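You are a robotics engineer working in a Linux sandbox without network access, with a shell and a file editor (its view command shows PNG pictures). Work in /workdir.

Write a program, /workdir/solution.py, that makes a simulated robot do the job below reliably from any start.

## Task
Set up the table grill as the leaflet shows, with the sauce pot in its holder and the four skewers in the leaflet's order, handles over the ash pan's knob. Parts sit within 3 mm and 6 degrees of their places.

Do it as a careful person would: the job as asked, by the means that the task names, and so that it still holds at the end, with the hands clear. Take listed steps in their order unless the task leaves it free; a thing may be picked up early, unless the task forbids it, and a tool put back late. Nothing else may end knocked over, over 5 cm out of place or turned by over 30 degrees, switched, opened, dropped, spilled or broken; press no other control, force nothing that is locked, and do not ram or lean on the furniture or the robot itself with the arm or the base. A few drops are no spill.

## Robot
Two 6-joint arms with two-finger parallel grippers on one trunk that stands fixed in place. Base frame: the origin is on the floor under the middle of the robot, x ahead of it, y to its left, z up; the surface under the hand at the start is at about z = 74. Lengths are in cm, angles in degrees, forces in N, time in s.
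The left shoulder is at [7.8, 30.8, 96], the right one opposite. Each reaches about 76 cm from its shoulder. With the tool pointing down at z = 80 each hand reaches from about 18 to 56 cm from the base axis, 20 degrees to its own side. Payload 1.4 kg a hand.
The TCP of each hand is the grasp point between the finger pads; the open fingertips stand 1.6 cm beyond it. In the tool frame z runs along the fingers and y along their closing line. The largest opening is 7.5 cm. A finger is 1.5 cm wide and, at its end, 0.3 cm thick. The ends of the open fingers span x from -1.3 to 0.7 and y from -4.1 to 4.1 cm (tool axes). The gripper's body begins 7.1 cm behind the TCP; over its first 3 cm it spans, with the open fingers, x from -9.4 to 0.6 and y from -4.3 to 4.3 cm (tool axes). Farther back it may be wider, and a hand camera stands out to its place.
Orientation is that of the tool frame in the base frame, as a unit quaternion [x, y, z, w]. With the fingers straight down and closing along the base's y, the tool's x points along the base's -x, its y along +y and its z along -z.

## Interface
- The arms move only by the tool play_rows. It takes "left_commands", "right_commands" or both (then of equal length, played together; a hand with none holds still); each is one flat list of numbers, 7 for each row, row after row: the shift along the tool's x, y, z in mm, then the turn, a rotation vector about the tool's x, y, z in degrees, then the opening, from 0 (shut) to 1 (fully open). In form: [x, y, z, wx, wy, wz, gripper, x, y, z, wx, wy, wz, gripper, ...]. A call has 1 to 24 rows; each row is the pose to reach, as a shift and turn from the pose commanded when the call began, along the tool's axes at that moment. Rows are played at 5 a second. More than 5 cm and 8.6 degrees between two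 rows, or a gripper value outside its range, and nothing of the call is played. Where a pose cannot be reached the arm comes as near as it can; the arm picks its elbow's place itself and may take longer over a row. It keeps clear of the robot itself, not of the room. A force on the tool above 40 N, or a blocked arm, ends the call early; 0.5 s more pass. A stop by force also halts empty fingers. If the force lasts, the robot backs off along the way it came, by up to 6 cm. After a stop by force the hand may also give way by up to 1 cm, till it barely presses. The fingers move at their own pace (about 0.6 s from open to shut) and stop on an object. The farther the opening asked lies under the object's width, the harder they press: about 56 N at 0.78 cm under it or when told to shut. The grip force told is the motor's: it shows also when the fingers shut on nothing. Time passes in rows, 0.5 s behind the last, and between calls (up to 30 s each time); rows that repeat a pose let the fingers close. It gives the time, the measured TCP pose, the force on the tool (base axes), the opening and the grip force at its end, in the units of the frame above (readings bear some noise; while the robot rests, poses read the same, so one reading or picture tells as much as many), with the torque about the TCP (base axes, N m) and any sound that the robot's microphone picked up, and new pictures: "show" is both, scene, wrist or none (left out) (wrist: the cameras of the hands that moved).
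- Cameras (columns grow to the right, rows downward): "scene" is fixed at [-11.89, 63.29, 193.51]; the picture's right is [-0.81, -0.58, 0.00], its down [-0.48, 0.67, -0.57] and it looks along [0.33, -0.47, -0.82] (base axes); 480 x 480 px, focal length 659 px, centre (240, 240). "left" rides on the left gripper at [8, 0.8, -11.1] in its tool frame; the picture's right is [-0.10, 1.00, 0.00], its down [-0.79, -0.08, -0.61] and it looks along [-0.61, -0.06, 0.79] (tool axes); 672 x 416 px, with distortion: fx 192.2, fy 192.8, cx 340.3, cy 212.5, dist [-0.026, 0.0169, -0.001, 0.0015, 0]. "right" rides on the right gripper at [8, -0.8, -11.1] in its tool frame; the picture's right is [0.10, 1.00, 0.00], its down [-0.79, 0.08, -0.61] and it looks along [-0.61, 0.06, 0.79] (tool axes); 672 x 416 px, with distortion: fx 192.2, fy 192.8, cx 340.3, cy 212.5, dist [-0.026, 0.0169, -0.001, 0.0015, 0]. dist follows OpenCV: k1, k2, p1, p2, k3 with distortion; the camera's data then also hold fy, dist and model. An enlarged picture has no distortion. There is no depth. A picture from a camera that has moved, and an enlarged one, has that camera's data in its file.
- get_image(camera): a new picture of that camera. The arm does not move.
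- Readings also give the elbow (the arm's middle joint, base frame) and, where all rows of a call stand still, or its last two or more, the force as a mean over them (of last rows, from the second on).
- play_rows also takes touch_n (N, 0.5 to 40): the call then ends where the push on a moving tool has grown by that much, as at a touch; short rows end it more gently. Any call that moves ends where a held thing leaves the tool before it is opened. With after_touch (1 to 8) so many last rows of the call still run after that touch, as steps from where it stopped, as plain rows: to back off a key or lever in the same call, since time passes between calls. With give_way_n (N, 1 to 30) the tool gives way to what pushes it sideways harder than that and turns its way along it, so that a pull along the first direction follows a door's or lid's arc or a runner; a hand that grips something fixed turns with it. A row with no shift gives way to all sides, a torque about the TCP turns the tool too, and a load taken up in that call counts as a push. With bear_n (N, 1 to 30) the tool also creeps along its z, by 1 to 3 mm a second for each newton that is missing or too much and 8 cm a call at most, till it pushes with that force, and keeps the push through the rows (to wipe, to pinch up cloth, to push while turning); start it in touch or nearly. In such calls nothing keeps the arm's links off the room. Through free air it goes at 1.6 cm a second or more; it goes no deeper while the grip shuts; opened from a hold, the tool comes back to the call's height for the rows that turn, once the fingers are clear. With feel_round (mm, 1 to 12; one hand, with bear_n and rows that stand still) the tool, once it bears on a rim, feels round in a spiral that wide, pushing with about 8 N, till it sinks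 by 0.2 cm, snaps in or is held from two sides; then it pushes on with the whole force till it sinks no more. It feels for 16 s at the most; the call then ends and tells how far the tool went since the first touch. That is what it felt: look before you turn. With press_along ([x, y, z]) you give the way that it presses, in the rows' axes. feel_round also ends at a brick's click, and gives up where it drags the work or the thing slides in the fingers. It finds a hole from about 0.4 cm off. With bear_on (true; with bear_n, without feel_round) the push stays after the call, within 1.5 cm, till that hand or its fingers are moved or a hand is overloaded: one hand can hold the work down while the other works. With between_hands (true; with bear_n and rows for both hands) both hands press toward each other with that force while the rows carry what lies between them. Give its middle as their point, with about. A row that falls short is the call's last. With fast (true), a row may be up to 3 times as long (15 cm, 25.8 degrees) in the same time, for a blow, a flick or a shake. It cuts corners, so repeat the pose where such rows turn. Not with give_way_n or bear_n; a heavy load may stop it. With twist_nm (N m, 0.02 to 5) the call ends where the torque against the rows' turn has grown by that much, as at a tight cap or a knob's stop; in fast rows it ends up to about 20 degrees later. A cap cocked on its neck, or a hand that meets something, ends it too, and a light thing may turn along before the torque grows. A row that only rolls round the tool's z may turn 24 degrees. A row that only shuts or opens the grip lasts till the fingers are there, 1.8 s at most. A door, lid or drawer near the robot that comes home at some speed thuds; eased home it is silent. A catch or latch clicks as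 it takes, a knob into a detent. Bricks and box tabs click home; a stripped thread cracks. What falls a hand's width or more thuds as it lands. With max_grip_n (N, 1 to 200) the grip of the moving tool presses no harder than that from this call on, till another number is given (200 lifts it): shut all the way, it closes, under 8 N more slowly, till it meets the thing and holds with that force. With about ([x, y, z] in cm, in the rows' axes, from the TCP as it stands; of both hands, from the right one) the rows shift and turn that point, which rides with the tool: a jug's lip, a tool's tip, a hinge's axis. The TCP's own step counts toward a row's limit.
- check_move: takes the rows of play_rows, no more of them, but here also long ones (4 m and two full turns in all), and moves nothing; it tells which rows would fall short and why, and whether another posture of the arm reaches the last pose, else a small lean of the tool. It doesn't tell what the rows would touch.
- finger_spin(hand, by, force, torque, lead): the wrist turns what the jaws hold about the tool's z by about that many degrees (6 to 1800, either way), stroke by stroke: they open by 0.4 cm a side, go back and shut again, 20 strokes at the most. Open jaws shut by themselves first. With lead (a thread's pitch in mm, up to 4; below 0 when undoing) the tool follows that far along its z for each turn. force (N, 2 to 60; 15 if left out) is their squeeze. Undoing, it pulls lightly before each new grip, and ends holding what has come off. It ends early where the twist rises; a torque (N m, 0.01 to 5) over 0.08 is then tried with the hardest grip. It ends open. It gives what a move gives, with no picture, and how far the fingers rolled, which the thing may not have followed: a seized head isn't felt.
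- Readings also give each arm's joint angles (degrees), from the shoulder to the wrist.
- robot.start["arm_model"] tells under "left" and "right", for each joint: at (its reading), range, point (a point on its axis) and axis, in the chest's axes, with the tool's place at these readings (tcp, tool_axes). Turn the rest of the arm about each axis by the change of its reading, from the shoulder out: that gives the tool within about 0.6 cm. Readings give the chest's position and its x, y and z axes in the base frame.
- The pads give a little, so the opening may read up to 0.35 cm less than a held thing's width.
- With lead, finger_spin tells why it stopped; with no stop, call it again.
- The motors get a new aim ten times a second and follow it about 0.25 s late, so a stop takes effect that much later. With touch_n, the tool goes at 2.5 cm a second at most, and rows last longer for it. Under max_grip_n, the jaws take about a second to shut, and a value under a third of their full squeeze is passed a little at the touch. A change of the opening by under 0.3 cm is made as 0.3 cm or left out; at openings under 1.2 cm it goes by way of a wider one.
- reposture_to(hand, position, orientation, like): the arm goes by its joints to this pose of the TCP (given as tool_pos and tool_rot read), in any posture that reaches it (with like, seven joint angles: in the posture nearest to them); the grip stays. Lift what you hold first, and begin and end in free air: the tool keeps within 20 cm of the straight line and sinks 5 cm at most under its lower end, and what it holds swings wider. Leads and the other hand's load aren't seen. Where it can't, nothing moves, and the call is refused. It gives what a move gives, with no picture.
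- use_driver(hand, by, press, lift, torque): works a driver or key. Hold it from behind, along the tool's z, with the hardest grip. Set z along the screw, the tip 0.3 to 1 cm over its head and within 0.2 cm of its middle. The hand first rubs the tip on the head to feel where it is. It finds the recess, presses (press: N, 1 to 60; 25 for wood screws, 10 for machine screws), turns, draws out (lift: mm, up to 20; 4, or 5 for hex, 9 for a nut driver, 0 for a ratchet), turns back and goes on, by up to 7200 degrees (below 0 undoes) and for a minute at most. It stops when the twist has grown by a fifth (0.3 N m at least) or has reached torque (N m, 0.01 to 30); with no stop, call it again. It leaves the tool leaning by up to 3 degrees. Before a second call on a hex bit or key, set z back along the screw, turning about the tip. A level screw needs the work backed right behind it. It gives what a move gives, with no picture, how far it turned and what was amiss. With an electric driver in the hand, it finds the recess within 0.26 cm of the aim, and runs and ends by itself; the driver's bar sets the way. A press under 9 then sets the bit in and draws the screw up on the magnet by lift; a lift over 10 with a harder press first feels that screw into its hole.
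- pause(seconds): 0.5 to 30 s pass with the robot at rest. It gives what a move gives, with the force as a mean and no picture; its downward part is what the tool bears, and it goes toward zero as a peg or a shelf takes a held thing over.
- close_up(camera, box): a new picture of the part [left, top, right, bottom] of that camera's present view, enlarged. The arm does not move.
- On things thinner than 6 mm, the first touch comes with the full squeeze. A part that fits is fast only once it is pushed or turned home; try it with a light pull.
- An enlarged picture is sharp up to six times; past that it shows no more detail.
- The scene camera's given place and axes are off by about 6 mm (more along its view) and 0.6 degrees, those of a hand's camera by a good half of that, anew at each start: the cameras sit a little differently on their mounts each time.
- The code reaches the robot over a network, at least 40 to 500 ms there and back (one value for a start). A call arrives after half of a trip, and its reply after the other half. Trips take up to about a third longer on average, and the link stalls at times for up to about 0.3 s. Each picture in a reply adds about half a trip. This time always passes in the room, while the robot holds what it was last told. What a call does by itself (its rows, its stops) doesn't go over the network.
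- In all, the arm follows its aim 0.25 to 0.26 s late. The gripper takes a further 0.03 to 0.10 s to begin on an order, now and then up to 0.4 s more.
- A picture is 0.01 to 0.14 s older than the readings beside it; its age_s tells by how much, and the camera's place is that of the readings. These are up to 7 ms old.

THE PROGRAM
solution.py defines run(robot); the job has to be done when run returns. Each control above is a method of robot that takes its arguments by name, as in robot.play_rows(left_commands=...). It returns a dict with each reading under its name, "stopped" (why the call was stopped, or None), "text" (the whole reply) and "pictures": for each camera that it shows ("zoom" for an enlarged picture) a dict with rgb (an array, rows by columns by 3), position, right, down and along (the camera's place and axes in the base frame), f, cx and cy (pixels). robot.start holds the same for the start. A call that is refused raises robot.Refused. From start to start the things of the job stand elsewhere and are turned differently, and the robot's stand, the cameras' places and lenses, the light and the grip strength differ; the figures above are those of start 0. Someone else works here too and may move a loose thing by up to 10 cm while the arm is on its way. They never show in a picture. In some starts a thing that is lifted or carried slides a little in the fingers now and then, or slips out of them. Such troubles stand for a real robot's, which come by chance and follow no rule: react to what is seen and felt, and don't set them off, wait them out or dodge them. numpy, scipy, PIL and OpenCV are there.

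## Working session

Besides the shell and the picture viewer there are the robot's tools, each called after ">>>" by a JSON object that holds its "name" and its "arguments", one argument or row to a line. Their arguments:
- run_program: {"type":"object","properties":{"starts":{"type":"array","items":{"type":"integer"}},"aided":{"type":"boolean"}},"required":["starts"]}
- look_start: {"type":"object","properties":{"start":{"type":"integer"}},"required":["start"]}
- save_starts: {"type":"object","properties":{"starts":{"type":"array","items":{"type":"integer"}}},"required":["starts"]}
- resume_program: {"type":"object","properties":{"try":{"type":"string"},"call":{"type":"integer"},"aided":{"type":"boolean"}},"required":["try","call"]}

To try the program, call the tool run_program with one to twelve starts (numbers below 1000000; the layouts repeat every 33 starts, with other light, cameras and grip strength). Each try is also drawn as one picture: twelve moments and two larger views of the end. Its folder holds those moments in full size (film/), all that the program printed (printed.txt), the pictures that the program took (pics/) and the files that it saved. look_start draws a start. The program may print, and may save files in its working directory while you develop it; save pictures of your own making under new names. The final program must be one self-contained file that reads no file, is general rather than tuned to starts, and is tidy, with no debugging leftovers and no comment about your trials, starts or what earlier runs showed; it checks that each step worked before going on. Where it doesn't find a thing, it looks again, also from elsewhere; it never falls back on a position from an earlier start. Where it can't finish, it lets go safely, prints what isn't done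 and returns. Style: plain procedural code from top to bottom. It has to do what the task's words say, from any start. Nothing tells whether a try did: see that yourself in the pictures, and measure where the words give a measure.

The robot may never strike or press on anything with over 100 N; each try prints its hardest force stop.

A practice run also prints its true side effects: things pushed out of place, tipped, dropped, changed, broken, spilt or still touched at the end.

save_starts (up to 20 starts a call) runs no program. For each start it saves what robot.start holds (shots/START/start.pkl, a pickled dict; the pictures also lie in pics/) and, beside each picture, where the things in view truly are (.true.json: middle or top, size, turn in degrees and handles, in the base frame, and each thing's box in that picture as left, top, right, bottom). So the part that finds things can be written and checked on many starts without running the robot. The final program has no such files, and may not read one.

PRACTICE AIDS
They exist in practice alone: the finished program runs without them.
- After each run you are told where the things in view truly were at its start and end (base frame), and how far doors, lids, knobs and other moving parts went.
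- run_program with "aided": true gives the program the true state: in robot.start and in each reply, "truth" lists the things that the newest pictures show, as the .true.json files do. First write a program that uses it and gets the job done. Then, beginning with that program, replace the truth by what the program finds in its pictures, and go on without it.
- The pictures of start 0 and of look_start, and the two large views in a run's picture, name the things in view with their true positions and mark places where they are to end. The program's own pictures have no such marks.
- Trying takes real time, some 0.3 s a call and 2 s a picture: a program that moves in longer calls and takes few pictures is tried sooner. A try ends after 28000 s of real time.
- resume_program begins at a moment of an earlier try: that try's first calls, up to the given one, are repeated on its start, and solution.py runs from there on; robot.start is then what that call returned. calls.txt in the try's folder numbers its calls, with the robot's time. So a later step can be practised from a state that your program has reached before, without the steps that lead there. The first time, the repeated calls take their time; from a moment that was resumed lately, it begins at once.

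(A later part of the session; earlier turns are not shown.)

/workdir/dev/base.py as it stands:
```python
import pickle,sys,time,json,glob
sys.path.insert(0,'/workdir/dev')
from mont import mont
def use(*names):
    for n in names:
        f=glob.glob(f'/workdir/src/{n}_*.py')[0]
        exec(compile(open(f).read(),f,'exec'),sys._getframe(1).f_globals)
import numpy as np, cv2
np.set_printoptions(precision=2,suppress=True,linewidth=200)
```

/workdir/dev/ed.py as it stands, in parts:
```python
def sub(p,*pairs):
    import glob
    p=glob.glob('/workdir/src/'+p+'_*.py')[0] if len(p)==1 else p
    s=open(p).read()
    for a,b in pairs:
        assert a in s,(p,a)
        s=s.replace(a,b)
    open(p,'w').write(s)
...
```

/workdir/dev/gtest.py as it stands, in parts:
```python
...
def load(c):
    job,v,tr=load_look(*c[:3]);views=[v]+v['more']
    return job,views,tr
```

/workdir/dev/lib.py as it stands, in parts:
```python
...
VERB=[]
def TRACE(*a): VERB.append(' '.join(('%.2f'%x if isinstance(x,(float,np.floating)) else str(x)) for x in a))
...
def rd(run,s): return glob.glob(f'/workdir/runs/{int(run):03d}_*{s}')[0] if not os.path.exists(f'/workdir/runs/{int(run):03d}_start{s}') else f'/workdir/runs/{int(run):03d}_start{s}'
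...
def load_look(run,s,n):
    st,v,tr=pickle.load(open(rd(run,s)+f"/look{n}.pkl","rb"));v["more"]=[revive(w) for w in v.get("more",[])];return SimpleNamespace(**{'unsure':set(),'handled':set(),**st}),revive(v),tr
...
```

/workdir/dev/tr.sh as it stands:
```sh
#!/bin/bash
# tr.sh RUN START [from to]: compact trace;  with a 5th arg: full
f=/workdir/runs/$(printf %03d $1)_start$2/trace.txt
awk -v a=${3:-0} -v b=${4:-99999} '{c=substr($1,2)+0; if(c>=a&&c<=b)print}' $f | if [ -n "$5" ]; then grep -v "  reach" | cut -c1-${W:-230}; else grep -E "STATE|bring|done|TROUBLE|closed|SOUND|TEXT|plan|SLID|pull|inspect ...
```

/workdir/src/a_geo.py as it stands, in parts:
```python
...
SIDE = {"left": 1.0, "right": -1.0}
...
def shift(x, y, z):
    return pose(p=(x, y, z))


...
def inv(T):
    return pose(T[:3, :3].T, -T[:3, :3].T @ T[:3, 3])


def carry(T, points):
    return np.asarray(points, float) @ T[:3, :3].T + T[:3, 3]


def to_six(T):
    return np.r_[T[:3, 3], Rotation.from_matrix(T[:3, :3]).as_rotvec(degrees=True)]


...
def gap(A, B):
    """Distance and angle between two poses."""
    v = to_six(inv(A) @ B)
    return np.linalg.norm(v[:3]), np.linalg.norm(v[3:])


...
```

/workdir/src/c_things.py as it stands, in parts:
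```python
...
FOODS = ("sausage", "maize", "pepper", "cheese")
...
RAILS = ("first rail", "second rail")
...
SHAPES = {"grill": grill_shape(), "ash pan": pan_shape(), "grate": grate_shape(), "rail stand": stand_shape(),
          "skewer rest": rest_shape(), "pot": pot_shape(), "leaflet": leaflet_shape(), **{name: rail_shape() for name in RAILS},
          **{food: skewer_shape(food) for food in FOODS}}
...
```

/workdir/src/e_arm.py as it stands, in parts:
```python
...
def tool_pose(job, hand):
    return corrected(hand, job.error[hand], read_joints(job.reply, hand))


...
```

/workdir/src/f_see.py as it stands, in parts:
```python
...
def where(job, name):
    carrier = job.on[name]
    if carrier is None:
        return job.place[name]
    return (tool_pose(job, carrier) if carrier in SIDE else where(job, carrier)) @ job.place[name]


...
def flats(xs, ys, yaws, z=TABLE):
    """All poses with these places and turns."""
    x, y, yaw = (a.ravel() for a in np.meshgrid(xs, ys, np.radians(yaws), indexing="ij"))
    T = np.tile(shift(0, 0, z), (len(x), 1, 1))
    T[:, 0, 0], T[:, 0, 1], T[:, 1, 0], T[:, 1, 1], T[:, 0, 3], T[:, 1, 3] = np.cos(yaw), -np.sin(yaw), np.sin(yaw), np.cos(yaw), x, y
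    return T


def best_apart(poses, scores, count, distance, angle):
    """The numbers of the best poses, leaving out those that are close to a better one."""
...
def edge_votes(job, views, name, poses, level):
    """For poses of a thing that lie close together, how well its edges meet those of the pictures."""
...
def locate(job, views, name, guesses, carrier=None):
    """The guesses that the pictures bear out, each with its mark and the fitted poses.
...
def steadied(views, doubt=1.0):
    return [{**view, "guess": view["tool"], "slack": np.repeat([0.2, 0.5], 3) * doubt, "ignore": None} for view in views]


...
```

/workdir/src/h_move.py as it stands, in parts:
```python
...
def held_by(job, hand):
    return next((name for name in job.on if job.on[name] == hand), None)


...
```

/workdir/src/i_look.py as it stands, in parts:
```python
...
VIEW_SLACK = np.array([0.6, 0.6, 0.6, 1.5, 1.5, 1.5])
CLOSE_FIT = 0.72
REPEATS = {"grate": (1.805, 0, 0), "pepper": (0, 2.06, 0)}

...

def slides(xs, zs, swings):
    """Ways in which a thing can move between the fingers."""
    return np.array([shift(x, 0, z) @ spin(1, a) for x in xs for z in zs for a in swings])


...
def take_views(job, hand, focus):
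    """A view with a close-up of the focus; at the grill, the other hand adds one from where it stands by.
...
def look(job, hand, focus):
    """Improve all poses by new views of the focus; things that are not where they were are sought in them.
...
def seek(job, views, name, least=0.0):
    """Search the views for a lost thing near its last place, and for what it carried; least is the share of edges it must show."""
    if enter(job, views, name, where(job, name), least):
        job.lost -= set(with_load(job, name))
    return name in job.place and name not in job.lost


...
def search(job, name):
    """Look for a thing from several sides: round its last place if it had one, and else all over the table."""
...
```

```bash
cd /workdir && cp dev/final_v1.py solution.py && W=210 dev/tr.sh 40 308 346 384 full; grep -E "^\[3(5|6)[0-9] " runs/040_start308/trace.txt | grep reach | cut -c1-120; W=210 dev/tr.sh 40 308 533 558 full; grep -E "^\[5(3|4|5)[0-9] " runs/040_start308/trace.txt | grep reach | cut -c1-120
```

```text
[348 888 808] look 44 l corr 0.13 0.2 *grate 0.90/14029 
[348 888 808] done grate None
[348 888 808] STATE grate
[348 888 808] bring grate 1.40 right 4 True
[355 911 821]   register 0 0.74 [ 0.2  -0.38 -0.05  0.09  0.19  0.13]
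[355 911 821] look 45 r corr 0.35 0.5 secon 0.44/378 *grate 0.67/14057 
[358 916 826] look 46 r corr 0.20 0.3 secon 0.30/296 *grate 0.84/15348 
[358 916 826] home grate None 3.60 [0.04 0.3 ]
[363 930 834] look 47 r corr 0.05 0.3 first 0.34/695 *grate 0.86/15828 
[363 930 834] home grate None 0 [0.17 0.16]
[364 930 835] TEXT ['stopped in row 1 (right hand): the force on the tool passed its limit at 40 N (the readings are from after the stop); the commanded pose is now the measured one']
[364 932 835] TROUBLE the right arm was stopped: stopped in row 1 (right hand): the force on the tool passed its limit at 40 N (the readings are from after the stop); the commanded pose is now the measured one 
[366 938 843] STATE grate
[366 938 843] bring grate 1.76 right 5 True
[370 945 849]   register 3 0.61 [ 0.1   0.34 -0.07  0.72  0.28  0.32]
[370 945 849] look 48 r corr 0.14 0.2 *grate 0.59/15014 
[375 958 859]   RIVAL grate [0.61 0.61 0.62 0.56] [-1.79 -0.03  0.01 -0.   -0.01  0.07]
[375 958 859] look 49 r corr 0.11 0.0 secon 0.41/238 *grate 0.65/15931 
[375 958 859] home grate None 3.60 [1.91 0.01]
[379 968 867] look 50 r corr 0.09 0.3 leafl 0.47/336 secon 0.37/267 *grate 0.65/16688 
[379 968 867] home grate None 3.60 [0.18 0.29]
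[382 974 872] look 51 r corr 0.04 0.2 leafl 0.49/419 first 0.49/701 *grate 0.65/16728 
[382 974 872] home grate None 0 [0.18 0.03]
[383 976 874] closed grate 0.77 [ 0.02  0.16 -0.05 -0.14  0.24 -0.19]
[356 916 824]   reach [0.2  0.24] [ 0.14 -0.14  0.23]
[359 922 828]   reach [0.33 0.05] [-0.05 -0.33 -0.04]
[360 926 830]   reach [0.28 0.16] [ 0.1  -0.26 -0.15]
[361 930 832]   reach [0.15 0.18] [-0.09 -0.11 -0.17]
[533 1305 1229] look 77 lr corr 0.18 0.4 *grill 0.76/4773 leafl 0.36/947 *secon 0.76/3304 sausa 0.35/253 peppe 0.44/542  | second rail true [ 0.09  4.99 10.  ] err [-0.    0.03  0.04] yaw 0.1 tilt 0 est 0.1
[533 1305 1229] done second rail [0.09 0.01 0.04 0.13]
[533 1305 1229] STATE second rail
[533 1305 1229] STATE pot
[533 1305 1229] bring pot 2.61 right 1 True
[540 1330 1248]   register 3 0.70 [ 0.34  0.39 -0.38  0.05 -0.83  0.42]
[540 1330 1248] look 78 r corr 0.49 0.5 *pot 0.77/1268 leafl 0.48/363 maize 0.41/508 peppe 0.30/345 skewe 0.43/902 
[543 1336 1254] look 79 r corr 0.10 0.4 *pot 0.73/1482 maize 0.34/254 peppe 0.36/290 skewe 0.42/831 
[543 1336 1254] home pot None 3.60 [0.35 0.17]
[548 1349 1273] look 80 r corr 0.15 0.1 *pot 0.74/1707 peppe 0.32/395 skewe 0.47/872 
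[548 1349 1273] home pot None 0 [0.67 0.23]
[552 1357 1287] look 81 r corr 0.07 0.3 *pot 0.71/1648 peppe 0.28/356 skewe 0.47/856 
[552 1357 1287] home pot None 0 [1.04 0.73]
[555 1361 1295] look 82 r corr 0.00 0.1 *pot 0.72/1637 peppe 0.29/376 skewe 0.50/848 
[555 1361 1295] home pot None 0 [1.05 0.68]
[555 1361 1295] TROUBLE the fingers do not get round the pot 
[557 1368 1301] STATE pot
[557 1368 1302] bring pot 2.58 right 5 True
[541 1336 1252]   reach [0.28 0.1 ] [-0.21 -0.19 -0.09]
[544 1342 1260]   reach [0.4  0.29] [-0.1  -0.39  0.27]
[545 1345 1265]   reach [0.29 0.25] [-0.04 -0.29  0.24]
[546 1349 1271]   reach [0.54 0.14] [ 0.44 -0.25  0.11]
[549 1353 1279]   reach [0.4  0.15] [-0.14 -0.35 -0.12]
[550 1357 1285]   reach [1.01 0.65] [-0.95  0.15 -0.59]
[553 1361 1292]   reach [1.06 0.67] [-0.98  0.17 -0.59]
```

```bash
cd /workdir && cat dev/show2.py | head -40; dev/py show2.py 40 308 45 47 47w 48 51 82
```

```text
from lib import *
run,s=sys.argv[1:3];ims=[];lab=[]
for n in sys.argv[3:]:
    job,v,tr=load_look(run,int(s),n.rstrip('rw'));k=0 if 'w' in n else 1
    ims.append(v['pictures'][k]['rgb'][::-1,::-1,::-1] if 'r' in n else draw(job,v)[k][::-1,::-1]);lab.append(n)
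mont(ims,2,'/workdir/view/a.png',1,lab)
```

View /workdir/view/a.png

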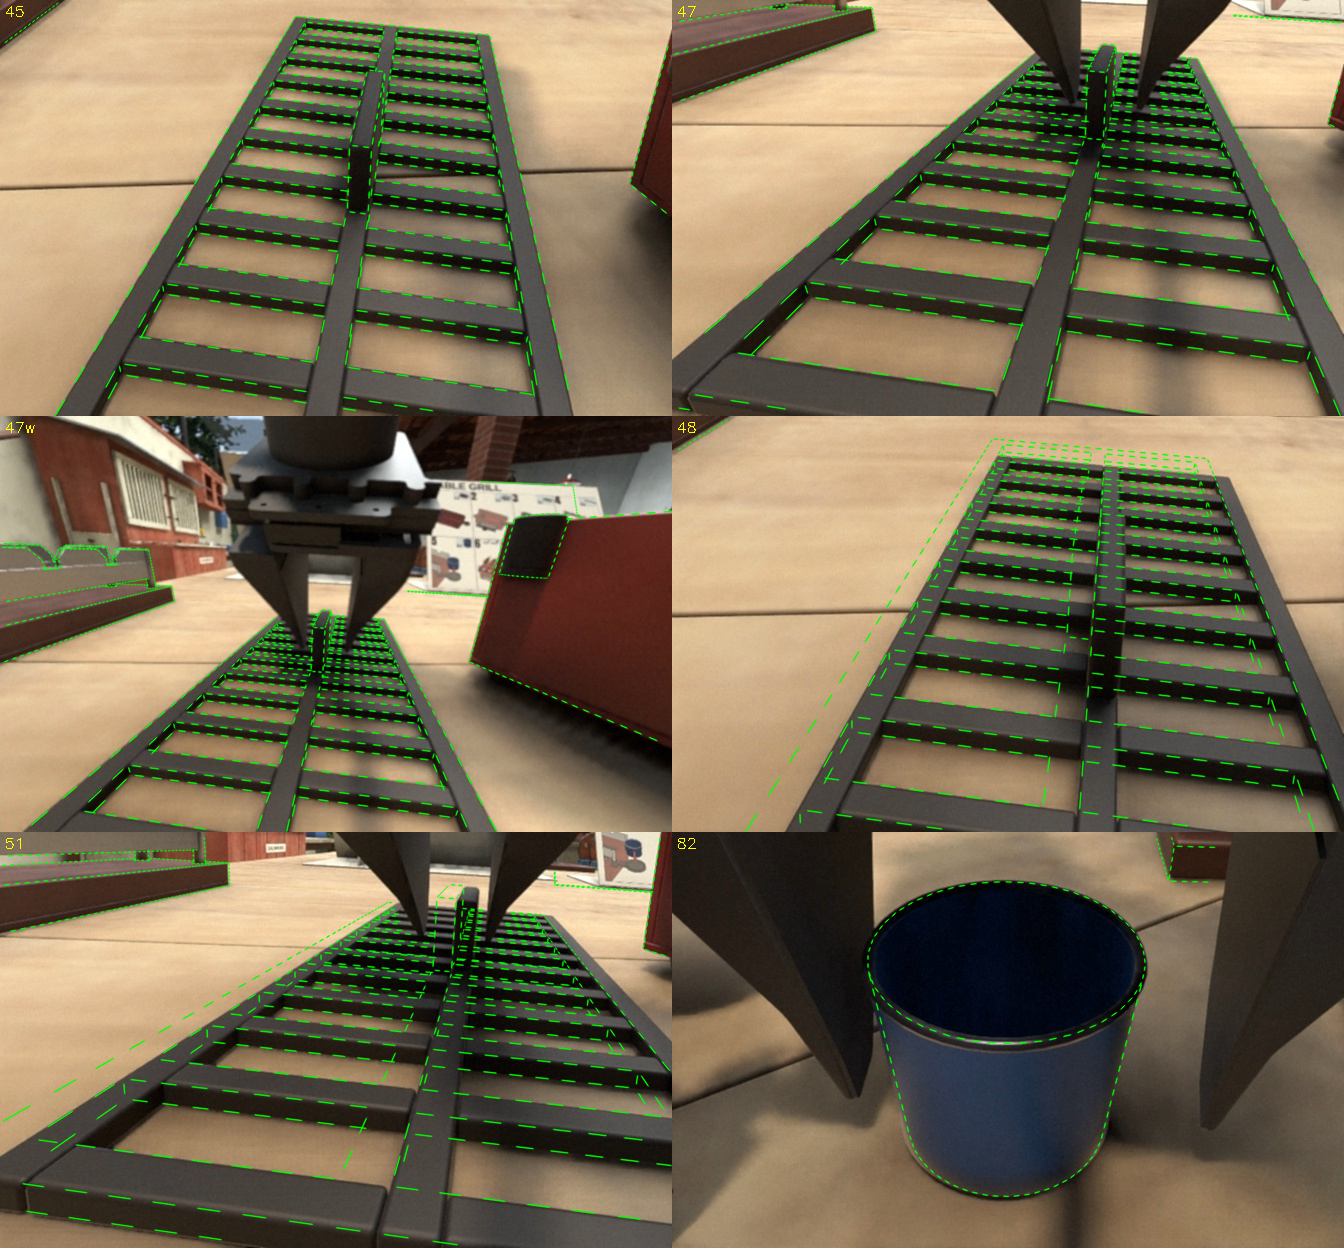

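```bash
cd /workdir && cat > /tmp/s.py <<'E'
import glob,re,numpy as np,collections
S=collections.defaultdict(list); R=[]
for f in sorted(glob.glob('/workdir/runs/03[2-8]_*/trace.txt')+glob.glob('/workdir/runs/040_*/trace.txt')):
    L=open(f).read().split('\n'); first=True; tri=[]
    for l in L:
        if ' look ' in l:
            m=re.findall(r'\*([a-z ]{3,5}) ([\d.]+)/(\d+)',l.split('|')[0])
            if len(m)==1: S[m[0][0]].append((float(m[0][1]),f[14:26],l.split()[4]))
        m=re.search(r'^\[(\d+) .*locate skewer rest share ([\d.]+) colour ([\d.]+) length (\d+)',l)
        if m and int(m[1])<28: tri.append((float(m[2]),float(m[3])))
    if tri: R.append((f[14:26],sorted(tri)[::-1]))
for n,v in S.items():
    a=np.array([x[0] for x in v]); print(n,len(a),np.percentile(a,[1,3,10,25,50,75]).round(2))
b=np.array([r[1][0] for r in R]); print('rest best',len(b),np.percentile(b[:,0],[0,1,3,10,25,50,75]).round(2),np.percentile(b[:,1],[0,3,10,50]).round(2))
print([r for r in R if r[1][0][0]<0.56])
E
python3 /tmp/s.py
```

```text
ash p 718 [0.07 0.48 0.56 0.63 0.69 0.72]
grill 913 [0.3  0.36 0.5  0.67 0.74 0.77]
grate 531 [0.29 0.55 0.68 0.8  0.85 0.87]
first 299 [0.32 0.44 0.57 0.64 0.7  0.75]
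secon 336 [0.11 0.15 0.42 0.53 0.65 0.73]
pot 562 [0.11 0.65 0.73 0.75 0.78 0.8 ]
sausa 307 [0.48 0.59 0.64 0.67 0.71 0.74]
maize 354 [0.34 0.55 0.61 0.67 0.73 0.77]
peppe 301 [0.51 0.57 0.6  0.64 0.67 0.69]
chees 279 [0.63 0.66 0.69 0.72 0.76 0.79]
rest best 86 [0.5  0.53 0.58 0.6  0.62 0.64 0.68] [0.3  0.31 0.33 0.38]
[('033_start152', [(0.54, 0.37), (0.27, 0.2), (0.27, 0.15)]), ('040_start308', [(0.5, 0.37), (0.34, 0.36), (0.33, 0.39)])]
```

```bash
cd /workdir && cat dev/lib.py dev/greplay.py dev/py dev/ed.py; cat dev/x_drop.py; sed -n 165,225p src/i_look.py
```

```text
from base import *
import glob as _g
for _f in sorted(_g.glob('/workdir/src/*.py')): exec(compile(open(_f).read(),_f,'exec'))
from mot1 import true_poses,overlay,start_truth
VERB=[]
def TRACE(*a): VERB.append(' '.join(('%.2f'%x if isinstance(x,(float,np.floating)) else str(x)) for x in a))
def TRACE_LOOK(*a): pass
def TRACE_SAVE(*a): pass
def TRACE_STATE(*a): pass
def revive(v):
    for p in v['pictures']:
        if p['rgb'].ndim<3: p['rgb']=cv2.imdecode(p['rgb'],1)
        t=p['rgb'].astype(np.float32);p['tones']=[cv2.GaussianBlur(t,(0,0),s) for s in (0.8,1.6,3.2)]
    return v
def rd(run,s): return glob.glob(f'/workdir/runs/{int(run):03d}_*{s}')[0] if not os.path.exists(f'/workdir/runs/{int(run):03d}_start{s}') else f'/workdir/runs/{int(run):03d}_start{s}'
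import os
def load_look(run,s,n):
    st,v,tr=pickle.load(open(rd(run,s)+f"/look{n}.pkl","rb"));v["more"]=[revive(w) for w in v.get("more",[])];return SimpleNamespace(**{'unsure':set(),'handled':set(),**st}),revive(v),tr
def load_views(run,s,tag='survey'):
    st,vs,tr=pickle.load(open(rd(run,s)+f'/{tag}.pkl','rb'));return SimpleNamespace(**{'unsure':set(),'handled':set(),**st}),[[revive(v) for v in x] for x in vs]
def draw(job,v,scale=1):
    return [np.ascontiguousarray(overlay(p,v['tool']@p['mount'],[(SHAPES[n],where(job,n)) for n in job.place],scale,[(v['cover'],v['tool'])])) for p in v['pictures']]
# replays the looks with a held grate, from each look's guess
import lib
from lib import *
from gtest import err
import re,multiprocessing as mp,time
def sequences():
    out=[]
    for f in sorted(glob.glob('/workdir/runs/03[3-9]_start*/trace.txt')):
        run,s=map(int,re.search(r'(\d+)_start(\d+)',f).groups());seq=None;regs=0
        if (run,s)==(36,218): continue
        for l in open(f):
            m=re.search(r'\] closed (.*?) [0-9.]+ \[([^]]*)\]',l)
            if m and m.group(1)=='grate': seq=[];out.append((run,s,np.array(m.group(2).split(),float),seq))
            if '] done' in l or 'slipped' in l or 'TROUBLE' in l: seq=None
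            if '  register' in l: regs+=1
            m=re.search(r'look (\d+) (\w+) ',l)
            if m:
                if seq is not None and len(m.group(2))==2 and 'grate true' in l and len(seq)<7: seq.append((int(m.group(1)),regs))
                regs=0
    return [o for o in out if len(o[3])>1]
def replay(o):
    run,s,off,seq=o;res=[];place=None
    for n,regs in seq:
        job,v,tr=load_look(run,s,n);views=[v]+v['more'];hand=v['hand']
        if job.on['grate']!=hand: break
        before=pickle.load(open(rd(run,s)+f"/look{n-1}.pkl","rb"))[0]
        if place is None:
            place=dict(before['place']);place['grate']=from_six(off*[1,0,1,0,1,0])@inv(job.grasp[hand]['pose']);error,doubt=before['error'],before['doubt']
        job.place,job.error,job.doubt,job.last_seen_at=place,error,doubt,before['last_seen_at']
        job.on={**job.on,**{k:x for k,x in before['on'].items() if k!='grate'}};job.lost=set()
        job.travelled={views[1]['hand']} if len(views[1]['pictures'])>1 else set()
        if regs>len(job.travelled): job.travelled.add(hand)
        for w in views: w['tool']=w['guess']=tool_pose(job,w['hand']);w['slack']=VIEW_SLACK
        if where(job,'grate')[2,3]>TABLE+8.8: views[1]['ignore']='grate'
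        lib.take_views=lambda *a:views
        lib.seek=lambda *a:None
        t=time.time();del VERB[:]
        e0=err(job,tr)
        lib.look(job,hand,['grill','grate'])
        W=true_poses(tr);c=(inv(W['grill'])@np.r_[[t for t in tr if 'grate' in t['name']][0]['centre'],1])[:3]
        res.append((run,s,n,c,e0,err(job,tr),to_six(job.place['grate']@job.grasp[hand]['pose']),time.time()-t,[x for x in VERB if 'register' not in x]))
        place,error,doubt=job.place,job.error,job.doubt
    return res
def report(R,show=True):
    over=[r for q in R for r in q if abs(r[3][1])<3];high=[r for r in over if r[3][2]>10];e=np.array([r[5] for r in high])
    print('looks above the rim',len(high),'|x|>0.3:',(np.abs(e[:,0])>0.3).sum(),'>0.9:',(np.abs(e[:,0])>0.9).sum(),'|y|>0.25:',(np.abs(e[:,1])>0.25).sum(),'|z|>0.35',(np.abs(e[:,2])>0.35).sum(),'median',np.median(np.abs(e),0),'time %.1f'%np.mean([r[7] for r in over]))
    low=[r for r in over if r[3][2]<=10];e=np.array([r[5] for r in low])
    print('looks inside',len(low),'|x|>0.2:',(np.abs(e[:,0])>0.2).sum(),'|y|>0.2:',(np.abs(e[:,1])>0.2).sum(),'median',np.median(np.abs(e),0))
    bad=[q for q in R if any(abs(r[3][1])<3 and (abs(r[5][0])>0.3 or abs(r[5][1])>0.25) for r in q)]
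    print('sequences',len(R),'bad',len(bad))
    for q in bad*show: print(q[0][:3],' '.join('%.2f/%.2f'%tuple(r[5][:2]) for r in q),q[-1][6])
if __name__=='__main__':
    S=sequences()
    with mp.Pool(2) as p: R=p.map(replay,S,1)
    pickle.dump(R,open('/tmp/greplay_%s.pkl'%sys.argv[1],'wb'));report(R)
#!/bin/bash
cd /workdir/dev; OMP_NUM_THREADS=1 PYTHONPATH=/workdir/dev:$PYTHONPATH exec python3 "$@"
def sub(p,*pairs):
    import glob
    p=glob.glob('/workdir/src/'+p+'_*.py')[0] if len(p)==1 else p
    s=open(p).read()
    for a,b in pairs:
        assert a in s,(p,a)
        s=s.replace(a,b)
    open(p,'w').write(s)
def cut(p,a,b,new):
    import glob
    p=glob.glob('/workdir/src/'+p+'_*.py')[0]
    s=open(p).read();i=s.index(a);j=s.index(b,i+1) if b else len(s)
    open(p,'w').write(s[:i]+new+s[j:])
# development only: drop parts once, to practise the recovery
_pick=pick; _dropped=set(); _rng=[None]
MOST_STEPS,MOST_SETBACKS=110,30
def pick(job,hand,name,grasp):
    _pick(job,hand,name,grasp)
    if _rng[0] is None: _rng[0]=np.random.default_rng(int(abs(job.robot.start['left_tool_pos'][0])*1000))
    r=_rng[0]
    if name in _dropped or name in RAILS or name=='pot': return
    _dropped.add(name)
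    if r.random()<(0.75 if name in FOODS else 0.4):
        d=np.r_[r.normal(0,2.0,2),r.uniform(0,6)]
        play(job,hand,between(job.aim[hand],shift(0,0,d[2])@job.aim[hand],1.5,5)+between(shift(0,0,d[2])@job.aim[hand],shift(*d)@job.aim[hand]@spin(2,r.normal(0,8)),1.5,5))
        TRACE('TEXT DROP',name,d)
        set_fingers(job,hand,job.grasp[hand]['width']+1.5)
        lose(job,name)
        raise RuntimeError('dropped '+name)

def look(job, hand, focus):
    """Improve all poses by new views of the focus; things that are not where they were are sought in them.

    Returns the names of the things that they show in their known places.
    """
    views, load = take_views(job, hand, focus), held_by(job, hand)
    names, fine = [name for name in job.place if name not in job.lost], (0.5, 0.4, 0.3, 0.25, 0.2, 0.15, 0.1, 0.08)
    for again in (False, True):
        for view in views[::-1]:
            doubt = min(0.15 + np.abs(view["joints"] - job.last_seen_at.get(view["hand"], 999)).max() / 60, 0.6)
            if view["hand"] in job.travelled or again and view["hand"] == hand:
                doubt, view["slack"] = 1.0, VIEW_SLACK
                register(job, view, view["pictures"][:1 if view["hand"] == hand else 2], 4)
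            view["slack"] = VIEW_SLACK * doubt
        slack = {name: slack_of(job, name, doubt) for name in names}
        poses, shares = match(job, views, names, fine, slack=slack)
        fitted = [{**view, "tool": poses[k]} for k, view in enumerate(views)]
        doubtful = [name for name in RAILS if job.on.get(name) == "grill" and load != "grill" and shares.get(name, [1])[0] < 0.55]
        doubtful += [name for name in REPEATS if name in focus and name in shares and job.on[name] != "grill"]
        changed = [follow_rivals(job, fitted, name, *shares[name]) for name in doubtful if shares[name][1] > 600]
        if load and load != "grill" and shares.get(load, [0])[0] < CLOSE_FIT:
            changed.append(follow_slide(job, fitted, load))
        if any(changed):
            poses, shares = match(job, fitted, names, fine[2:], slack=slack)
        seen = [name for name in shares if shares[name][0] > (0.3 if name in (*RAILS, "skewer rest") else 0.42)]
        if set(focus) <= {*seen, load} or doubt == 1:
            break
    wanted = {*focus, *(job.on[name] for name in focus if name not in seen)}
    near = {*focus, *(job.on[name] for name in focus)}
    missed = [name for name, (share, length) in shares.items()
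              if name not in seen and (name in wanted or share < 0.22 and length > (300 if name in near else 700))]
    if missed:
        poses, _ = match(job, fitted, seen, (0.3, 0.2, 0.1, 0.08), slack=slack)
    adopt(job, views, poses, [name for name in seen if name in near or job.on[name] == "grill" or plainly_seen(*shares[name])])
    for view in views:
        learn_error(job, view)
        job.travelled.discard(view["hand"])
    job.unsure -= set(seen) & set(focus)
    for name in set(seen) & set(focus) & set(FOODS):
        if job.on[name] == "grill":
            check_blade(job, views, name)
    TRACE_LOOK(job, views, shares, focus)
    for name in missed:
        if job.on[name] is None or name in focus and job.on[name] in RACKS:
            job.lost.update(with_load(job, name))
            seek(job, views, name, 0.0 if name in wanted else 0.62)
    return seen


def seek(job, views, name, least=0.0):
    """Search the views for a lost thing near its last place, and for what it carried; least is the share of edges it must show."""
    if enter(job, views, name, where(job, name), least):
        job.lost -= set(with_load(job, name))
    return name in job.place and name not in job.lost


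def viewpoint(job, target, turn=0):
    """The hand and the tool's pose for a good view of a point on the table; turn picks among several."""
    hand = "left" if (target[1] > -4) != (turn % 3 == 2 and abs(target[1]) < 25) else "right"
    hand = OTHER[hand] if held_by(job, hand) else hand
```

```bash
cd /workdir && cat > dev/moved.py <<'E'
# moved.py TAG: replays first looks with the belief about the thing (or its rack) displaced
import lib
from lib import *
import re,multiprocessing as mp,time,collections
def cases():
    out=[];rng=np.random.default_rng(1)
    for f in sorted(glob.glob('/workdir/runs/03[678]_start*/trace.txt')):
        run,s=map(int,re.search(r'(\d+)_start(\d+)',f).groups());name=None
        for l in open(f):
            m=re.search(r'\] bring (.*?) [0-9.]+ ',l)
            if m: name=m.group(1)
            if '] plan' in l and ' [] ' in l+' ' and 'plan 1 ' not in l: name='grill'
            m=re.search(r'look (\d+) (\w+) ',l)
            if m and name:
                st=re.findall(r'\*([a-z ]{3,5}) ([\d.]+)/',l)
                if len(st)==1 and st[0][0].strip()==name[:5].strip() and float(st[0][1])>0.5:
                    a=rng.integers(4)*np.pi/2+rng.normal(0,0.12);out.append((run,s,int(m.group(1)),name,rng.uniform(1.2,8)*np.array([np.cos(a),np.sin(a),0])))
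                name=None
    return out
def replay(c):
    run,s,n,name,d=c
    job,v,tr=load_look(run,s,n);views=[v]+v['more'];hand=v['hand']
    if job.on[name] in ('grill',*SIDE): return None
    before=pickle.load(open(rd(run,s)+f"/look{n-1}.pkl","rb"))[0] if n>1 else None
    ref=inv(v['tool'])@where(job,name);mover=job.on[name] or name
    if before: job.error,job.doubt,job.last_seen_at=before['error'],before['doubt'],before['last_seen_at']
    job.travelled={w['hand'] for w in views}
    job.place[mover]=job.place[mover]@shift(*d)
    for w in views: w['tool']=w['guess']=tool_pose(job,w['hand']);w['slack']=VIEW_SLACK
    lib.take_views=lambda *a:views
    t=time.time();del VERB[:]
    seen=lib.look(job,hand,[name]);mid=SHAPES[name]['middle']
    e=np.linalg.norm(carry(inv(v['tool'])@where(job,name),mid)-carry(ref,mid))
    kind=('seen ok' if e<0.8 else 'SEEN WRONG') if name in seen else 'lost' if name in job.lost else 'refound' if e<1.2 else 'refound wrong'
    return c,mover,kind,e,time.time()-t
if __name__=='__main__':
    C=cases();by=collections.defaultdict(list)
    for c in C: by['food' if c[3] in FOODS else 'rail' if c[3] in RAILS else c[3]].append(c)
    C=[c for k,v in by.items() for c in v[::max(len(v)//24,1)][:26]]
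    if 'still' in sys.argv: C=[(*c[:4],0*c[4]) for c in C]
    with mp.Pool(2) as p: R=[r for r in p.map(replay,C,1) if r]
    pickle.dump(R,open('/tmp/moved_%s.pkl'%sys.argv[1],'wb'))
    for m in sorted({r[1] for r in R}): print(m,dict(collections.Counter(r[2] for r in R if r[1]==m)),'%.1f s'%np.mean([r[4] for r in R if r[1]==m]))
    for r in R:
        if 'rong' in r[2].lower(): print(r[0][:4],r[0][4][:2].round(1),r[2],'%.1f'%r[3])
E
time dev/py moved.py a
```

```text
multiprocessing.pool.RemoteTraceback: 
"""
Traceback (most recent call last):
  File "/workdir/dev/moved.py", line 23, in replay
    if job.on[name] in ('grill',*SIDE): return None
       ~~~~~~^^^^^^
KeyError: 'grate inf left'
"""

The above exception was the direct cause of the following exception:

Traceback (most recent call last):
  File "/workdir/dev/moved.py", line 41, in <module>
    with mp.Pool(2) as p: R=[r for r in p.map(replay,C,1) if r]
                                        ~~~~~^^^^^^^^^^^^
KeyError: 'grate inf left'

real	1m18.347s
user	2m30.383s
sys	0m1.233s
```

```bash
cd /workdir && sed -i "s/bring (.\*?) \[0-9.\]+ /bring (.*?) (?:[0-9.]+|inf) /" dev/moved.py && time dev/py moved.py a
```

```text
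ash pan {'refound': 21, 'SEEN WRONG': 3, 'refound wrong': 1, 'seen ok': 1} 1.5 s
grate {'SEEN WRONG': 18, 'seen ok': 1, 'refound': 1, 'refound wrong': 5} 0.9 s
maize {'refound': 2, 'SEEN WRONG': 1} 0.9 s
pot {'seen ok': 2, 'refound': 22, 'refound wrong': 1, 'lost': 1} 1.0 s
rail stand {'SEEN WRONG': 16, 'refound': 2, 'refound wrong': 3, 'lost': 4, 'seen ok': 1} 0.8 s
skewer rest {'refound': 13, 'lost': 5, 'seen ok': 3, 'refound wrong': 2} 1.7 s
(36, 207, 27, 'grate') [-0.2  2.2] SEEN WRONG 0.9
(36, 212, 38, 'grate') [-6.8  0.4] SEEN WRONG 5.4
(36, 212, 42, 'grate') [-2.5 -0.2] SEEN WRONG 1.8
(36, 214, 25, 'grate') [ 7.1 -1.3] SEEN WRONG 7.2
(36, 219, 29, 'grate') [-2.6  0.3] SEEN WRONG 1.8
(36, 220, 30, 'grate') [3.2 0.3] SEEN WRONG 2.9
(36, 222, 28, 'grate') [-4.6 -0.1] SEEN WRONG 4.6
(36, 226, 46, 'grate') [-0.2 -6.1] SEEN WRONG 5.4
(37, 231, 37, 'grate') [ 1.7 -0.1] SEEN WRONG 1.7
(37, 234, 28, 'grate') [-0.3  3.6] refound wrong 1.8
(37, 238, 36, 'grate') [3.  0.3] SEEN WRONG 3.6
(37, 241, 33, 'grate') [-7.   0.6] SEEN WRONG 6.6
(37, 241, 53, 'grate') [ 6.3 -0.3] SEEN WRONG 6.5
(37, 246, 29, 'grate') [-0.5  6.5] refound wrong 1.9
(37, 248, 33, 'grate') [0.6 3.7] refound wrong 1.8
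(37, 250, 29, 'grate') [-7.5 -1.3] SEEN WRONG 7.3
(38, 231, 37, 'grate') [-6.8 -1.1] refound wrong 1.9
(38, 234, 30, 'grate') [0.9 4.9] SEEN WRONG 5.4
(38, 251, 34, 'grate') [5.5 0.7] SEEN WRONG 5.4
(38, 252, 27, 'grate') [6.6 0.7] SEEN WRONG 6.7
(38, 253, 33, 'grate') [-3.4  1.5] refound wrong 1.8
(38, 255, 36, 'grate') [6.6 0.1] SEEN WRONG 5.3
(38, 257, 26, 'grate') [-0.   1.7] SEEN WRONG 1.2
(36, 207, 36, 'first rail') [-3.3  0.5] SEEN WRONG 2.0
(36, 210, 49, 'first rail') [ 3.1 -0.1] SEEN WRONG 2.2
(36, 214, 36, 'first rail') [6.4 0.6] SEEN WRONG 6.1
(36, 218, 68, 'first rail') [-0.1  2.5] refound wrong 1.4
(36, 219, 44, 'first rail') [-7.8  0.3] SEEN WRONG 9.5
(36, 220, 45, 'first rail') [-0.4 -3.8] SEEN WRONG 1.4
(36, 222, 41, 'first rail') [-3.1 -0.3] SEEN WRONG 2.7
(36, 226, 57, 'first rail') [-0.  -1.5] SEEN WRONG 1.2
(36, 227, 47, 'first rail') [ 3.8 -0.2] SEEN WRONG 4.2
(36, 229, 48, 'first rail') [-0.4 -4.4] refound wrong 5.3
(37, 218, 38, 'first rail') [-0.4  4.6] SEEN WRONG 4.7
(37, 231, 117, 'first rail') [-3.   0.1] SEEN WRONG 2.3
(37, 232, 52, 'first rail') [ 0.  -3.3] SEEN WRONG 1.0
(37, 238, 55, 'second rail') [-3.1 -0.1] SEEN WRONG 0.9
(37, 244, 51, 'second rail') [-6.  -0.1] SEEN WRONG 5.9
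(37, 246, 48, 'second rail') [3.7 0.2] SEEN WRONG 4.8
(37, 250, 84, 'second rail') [-0.9 -5.7] refound wrong 1.3
(38, 231, 57, 'second rail') [-4.6  0.4] SEEN WRONG 4.8
(38, 232, 48, 'second rail') [-7.9 -0.3] SEEN WRONG 7.7
(36, 214, 61, 'pot') [-0.2  2.3] refound wrong 10.6
(36, 227, 79, 'maize') [-0.2 -1.6] SEEN WRONG 1.3
(38, 252, 79, 'pepper') [-6.1 -0.3] refound wrong 1.8
(38, 256, 68, 'maize') [ 5.8 -0.2] refound wrong 2.2
(36, 212, 24, 'ash pan') [-6.3 -0.1] SEEN WRONG 5.9
(36, 229, 19, 'ash pan') [7.1 0.8] refound wrong 3.0
(37, 241, 20, 'ash pan') [-4.9  0.7] SEEN WRONG 4.6
(37, 250, 15, 'ash pan') [-3.4  0.7] SEEN WRONG 3.5
real	1m17.545s
user	2m29.039s
sys	0m1.190s
```

```bash
cd /workdir && cat > /tmp/e.py <<'E'
from ed import *
sub('i',('''def slides(xs, zs, swings):''','''def follow_push(job, views, name, here):
    """A thing that was pushed along its own edges still fits its old place in part. Take another place if it fits clearly better."""
    poses = here @ PUSHES
    guesses = poses[best_apart(poses, edge_votes(job, views, name, poses, 2), 4, 1.0, 5)]
    if gap(here, guesses[0])[0] < 1:
        return False
    trials = locate(job, steadied(views), name, [(T, T) for T in (here, *guesses)])
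    found = [(trial.mark + 0.05 * (gap(here, trial.poses[name])[0] < 1), trial.poses[name]) for trial in trials]
    _, best = max(found + [(0, here)], key=lambda trial: trial[0])
    TRACE('  pushed', name, np.array([t[0] for t in found]), to_six(inv(here) @ best))
    if gap(here, best)[0] < 1:
        return False
    job.place[name] = best
    return True


def slides(xs, zs, swings):'''),
('''REPEATS = {''','''PUSHES = flats(np.linspace(-10.5, 10.5, 61), np.linspace(-10.5, 10.5, 61), [0], 0)
REPEATS = {'''),
('''    views, load = take_views(job, hand, focus), held_by(job, hand)
''','''    views, load, pushed = take_views(job, hand, focus), held_by(job, hand), []
    near = {*focus, *(job.on[name] for name in focus)}
'''),
('''    near = {*focus, *(job.on[name] for name in focus)}
    missed''','''    missed'''),
('''        doubtful = [name for name in RAILS if''','''        pushed += [name for name in near & set(shares) if job.on[name] is None and follow_push(job, fitted, name, poses[name])]
        doubtful = [name for name in RAILS if'''),
('''        if any(changed):
''','''        if any(changed) or pushed:
'''),
('''            seek(job, views, name, 0.0 if name in wanted else 0.62)
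    return seen
''','''            seek(job, views, name, 0.0 if name in wanted else 0.62)
    return [name for name in seen if name not in pushed and job.on[name] not in pushed]
'''))
E
dev/py /tmp/e.py && time dev/py moved.py b && dev/py moved.py s still
```

```text
ash pan {'refound': 25, 'seen ok': 1} 1.3 s
grate {'SEEN WRONG': 7, 'refound': 14, 'seen ok': 1, 'refound wrong': 3} 1.0 s
maize {'refound': 3} 0.8 s
pot {'seen ok': 2, 'refound': 23, 'lost': 1} 0.8 s
rail stand {'SEEN WRONG': 8, 'lost': 3, 'refound wrong': 3, 'refound': 11, 'seen ok': 1} 0.8 s
skewer rest {'refound': 20, 'seen ok': 3} 1.5 s
(36, 207, 27, 'grate') [-0.2  2.2] SEEN WRONG 0.9
(36, 219, 29, 'grate') [-2.6  0.3] SEEN WRONG 1.8
(36, 222, 28, 'grate') [-4.6 -0.1] SEEN WRONG 4.6
(37, 231, 37, 'grate') [ 1.7 -0.1] SEEN WRONG 1.7
(37, 234, 28, 'grate') [-0.3  3.6] refound wrong 3.6
(37, 241, 53, 'grate') [ 6.3 -0.3] refound wrong 3.6
(38, 234, 30, 'grate') [0.9 4.9] refound wrong 1.8
(38, 251, 34, 'grate') [5.5 0.7] SEEN WRONG 5.4
(38, 252, 27, 'grate') [6.6 0.7] SEEN WRONG 6.7
(38, 257, 26, 'grate') [-0.   1.7] SEEN WRONG 1.2
(36, 207, 36, 'first rail') [-3.3  0.5] SEEN WRONG 2.0
(36, 210, 49, 'first rail') [ 3.1 -0.1] SEEN WRONG 2.2
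(36, 214, 36, 'first rail') [6.4 0.6] SEEN WRONG 6.1
(36, 218, 68, 'first rail') [-0.1  2.5] refound wrong 1.4
(36, 220, 45, 'first rail') [-0.4 -3.8] refound wrong 1.2
(36, 226, 57, 'first rail') [-0.  -1.5] SEEN WRONG 1.2
(36, 229, 48, 'first rail') [-0.4 -4.4] refound wrong 1.2
(37, 218, 38, 'first rail') [-0.4  4.6] SEEN WRONG 4.7
(37, 231, 117, 'first rail') [-3.   0.1] SEEN WRONG 2.3
(37, 232, 52, 'first rail') [ 0.  -3.3] SEEN WRONG 1.0
(37, 238, 55, 'second rail') [-3.1 -0.1] SEEN WRONG 0.9
ash pan {'seen ok': 26} 0.4 s
grate {'seen ok': 25} 0.6 s
maize {'seen ok': 3} 0.4 s
pot {'seen ok': 26} 0.4 s
rail stand {'seen ok': 26} 0.4 s
skewer rest {'seen ok': 23} 0.5 s
real	1m12.076s
user	2m18.625s
sys	0m0.908s
```

```bash
cd /workdir && cat > /tmp/d.py <<'E'
from moved import *
R=pickle.load(open('/tmp/moved_%s.pkl'%sys.argv[1],'rb'))
for r in R:
    if 'rong' in r[2].lower():
        replay(r[0]);print(r[0][:4],r[0][4][:2].round(1),r[2],'%.1f'%r[3])
        for x in VERB:
            if 'locate' not in x: print('   ',x[:150])
E
dev/py /tmp/d.py b
```

```text
(36, 207, 27, 'grate') [-0.2  2.2] SEEN WRONG 0.9
      register 3 0.59 [-0.27 -1.43 -0.09 -1.67  1.17 -0.62]
(36, 219, 29, 'grate') [-2.6  0.3] SEEN WRONG 1.8
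      register 3 0.72 [-0.44 -0.62  0.18 -0.75 -0.61  0.05]
(36, 222, 28, 'grate') [-4.6 -0.1] SEEN WRONG 4.6
      register 0 0.79 [ 0.09 -0.23 -0.15  0.83 -0.27 -0.93]
      pushed grate [1.19 1.46 1.45 1.42 1.49] [-0.92  0.04  0.   -0.   -0.01  0.02]
(37, 231, 37, 'grate') [ 1.7 -0.1] SEEN WRONG 1.7
      register 0 0.83 [ 0.44 -0.2  -0.16  0.19 -1.69 -0.1 ]
(37, 234, 28, 'grate') [-0.3  3.6] refound wrong 3.6
      register 3 0.45 [-0.86 -1.25 -0.01 -1.03 -1.23  0.07]
      pushed grate [1.33 1.33 1.28 1.38] [-2.11 -5.24  0.   -0.01 -0.02 -0.34]
(37, 241, 53, 'grate') [ 6.3 -0.3] refound wrong 3.6
      register 0 0.73 [0.03 0.33 0.07 0.42 0.67 0.4 ]
      pushed grate [1.14 1.43 1.43 1.45 1.42] [-2.92  0.07 -0.   -0.   -0.01  0.05]
(38, 234, 30, 'grate') [0.9 4.9] refound wrong 1.8
      register 3 0.53 [-0.72 -0.51  0.11 -0.49 -0.69  0.6 ]
      pushed grate [1.41 1.35 1.43 1.16] [-1.77 -5.32 -0.   -0.   -0.   -0.27]
(38, 251, 34, 'grate') [5.5 0.7] SEEN WRONG 5.4
      register 0 0.80 [0.27 0.8  0.06 1.42 0.36 0.59]
(38, 252, 27, 'grate') [6.6 0.7] SEEN WRONG 6.7
      register 0 0.70 [ 0.19 -0.39  0.13 -0.36  0.69 -0.87]
      pushed grate [1.25 1.46 1.51 1.28 1.25] [ 0.68 -0.05  0.    0.   -0.    0.15]
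(38, 257, 26, 'grate') [-0.   1.7] SEEN WRONG 1.2
      register 3 0.66 [-0.05 -0.45  0.1  -0.55 -0.56  0.31]
(36, 207, 36, 'first rail') [-3.3  0.5] SEEN WRONG 2.0
      register 3 0.65 [-1.02 -0.58  0.82  0.04 -2.03  0.37]
      pushed rail stand [1.25 1.17] [ 0.79  0.   -0.   -0.   -0.   -0.24]
(36, 210, 49, 'first rail') [ 3.1 -0.1] SEEN WRONG 2.2
      register 3 0.68 [-0.45 -0.45  0.31  0.02 -1.9   0.79]
      pushed rail stand [1.13 1.12] [-0.83 -0.02 -0.   -0.    0.    0.09]
(36, 214, 36, 'first rail') [6.4 0.6] SEEN WRONG 6.1
      register 3 0.66 [-0.35  0.37 -0.53  0.29  0.64  0.35]
      pushed rail stand [0.83] [ 0.13  0.02  0.    0.   -0.    0.06]
(36, 218, 68, 'first rail') [-0.1  2.5] refound wrong 1.4
      register 3 0.29 [-0.26 -1.13 -0.08  4.69  1.23 -0.14]
      pushed rail stand [] [0. 0. 0. 0. 0. 0.]
(36, 220, 45, 'first rail') [-0.4 -3.8] refound wrong 1.2
      register 3 0.45 [-0.18 -0.36 -0.    0.16  0.4   0.06]
      pushed rail stand [1.07 1.09 1.02 1.08] [-0.16  3.21 -0.    0.   -0.    0.24]
(36, 226, 57, 'first rail') [-0.  -1.5] SEEN WRONG 1.2
      register 3 0.64 [-0.03 -0.82 -0.    0.2  -1.37 -1.  ]
      pushed rail stand [1.13 1.1  1.08 1.08 1.11] [ 0.97  0.11 -0.   -0.   -0.   -0.48]
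(36, 229, 48, 'first rail') [-0.4 -4.4] refound wrong 1.2
      register 3 0.42 [ 0.29 -0.09  0.57  0.21 -1.75  0.48]
      pushed rail stand [1.11 1.13 1.02 1.  ] [ 0.71  6.1  -0.    0.    0.    0.3 ]
(37, 218, 38, 'first rail') [-0.4  4.6] SEEN WRONG 4.7
      register 3 0.43 [ 0.54  0.68  0.71  1.41 -1.89 -0.5 ]
      pushed rail stand [] [0. 0. 0. 0. 0. 0.]
(37, 231, 117, 'first rail') [-3.   0.1] SEEN WRONG 2.3
      register 3 0.70 [-0.06 -0.79 -0.22 -0.52 -0.63  0.44]
      pushed rail stand [1.24 1.18] [ 0.94 -0.03 -0.   -0.   -0.    0.07]
(37, 232, 52, 'first rail') [ 0.  -3.3] SEEN WRONG 1.0
      register 3 0.59 [-0.23 -0.44  0.03  0.06 -0.95 -0.42]
      pushed rail stand [] [0. 0. 0. 0. 0. 0.]
(37, 238, 55, 'second rail') [-3.1 -0.1] SEEN WRONG 0.9
      register 3 0.69 [-0.88  0.01  0.24  0.25 -1.85  0.85]
```

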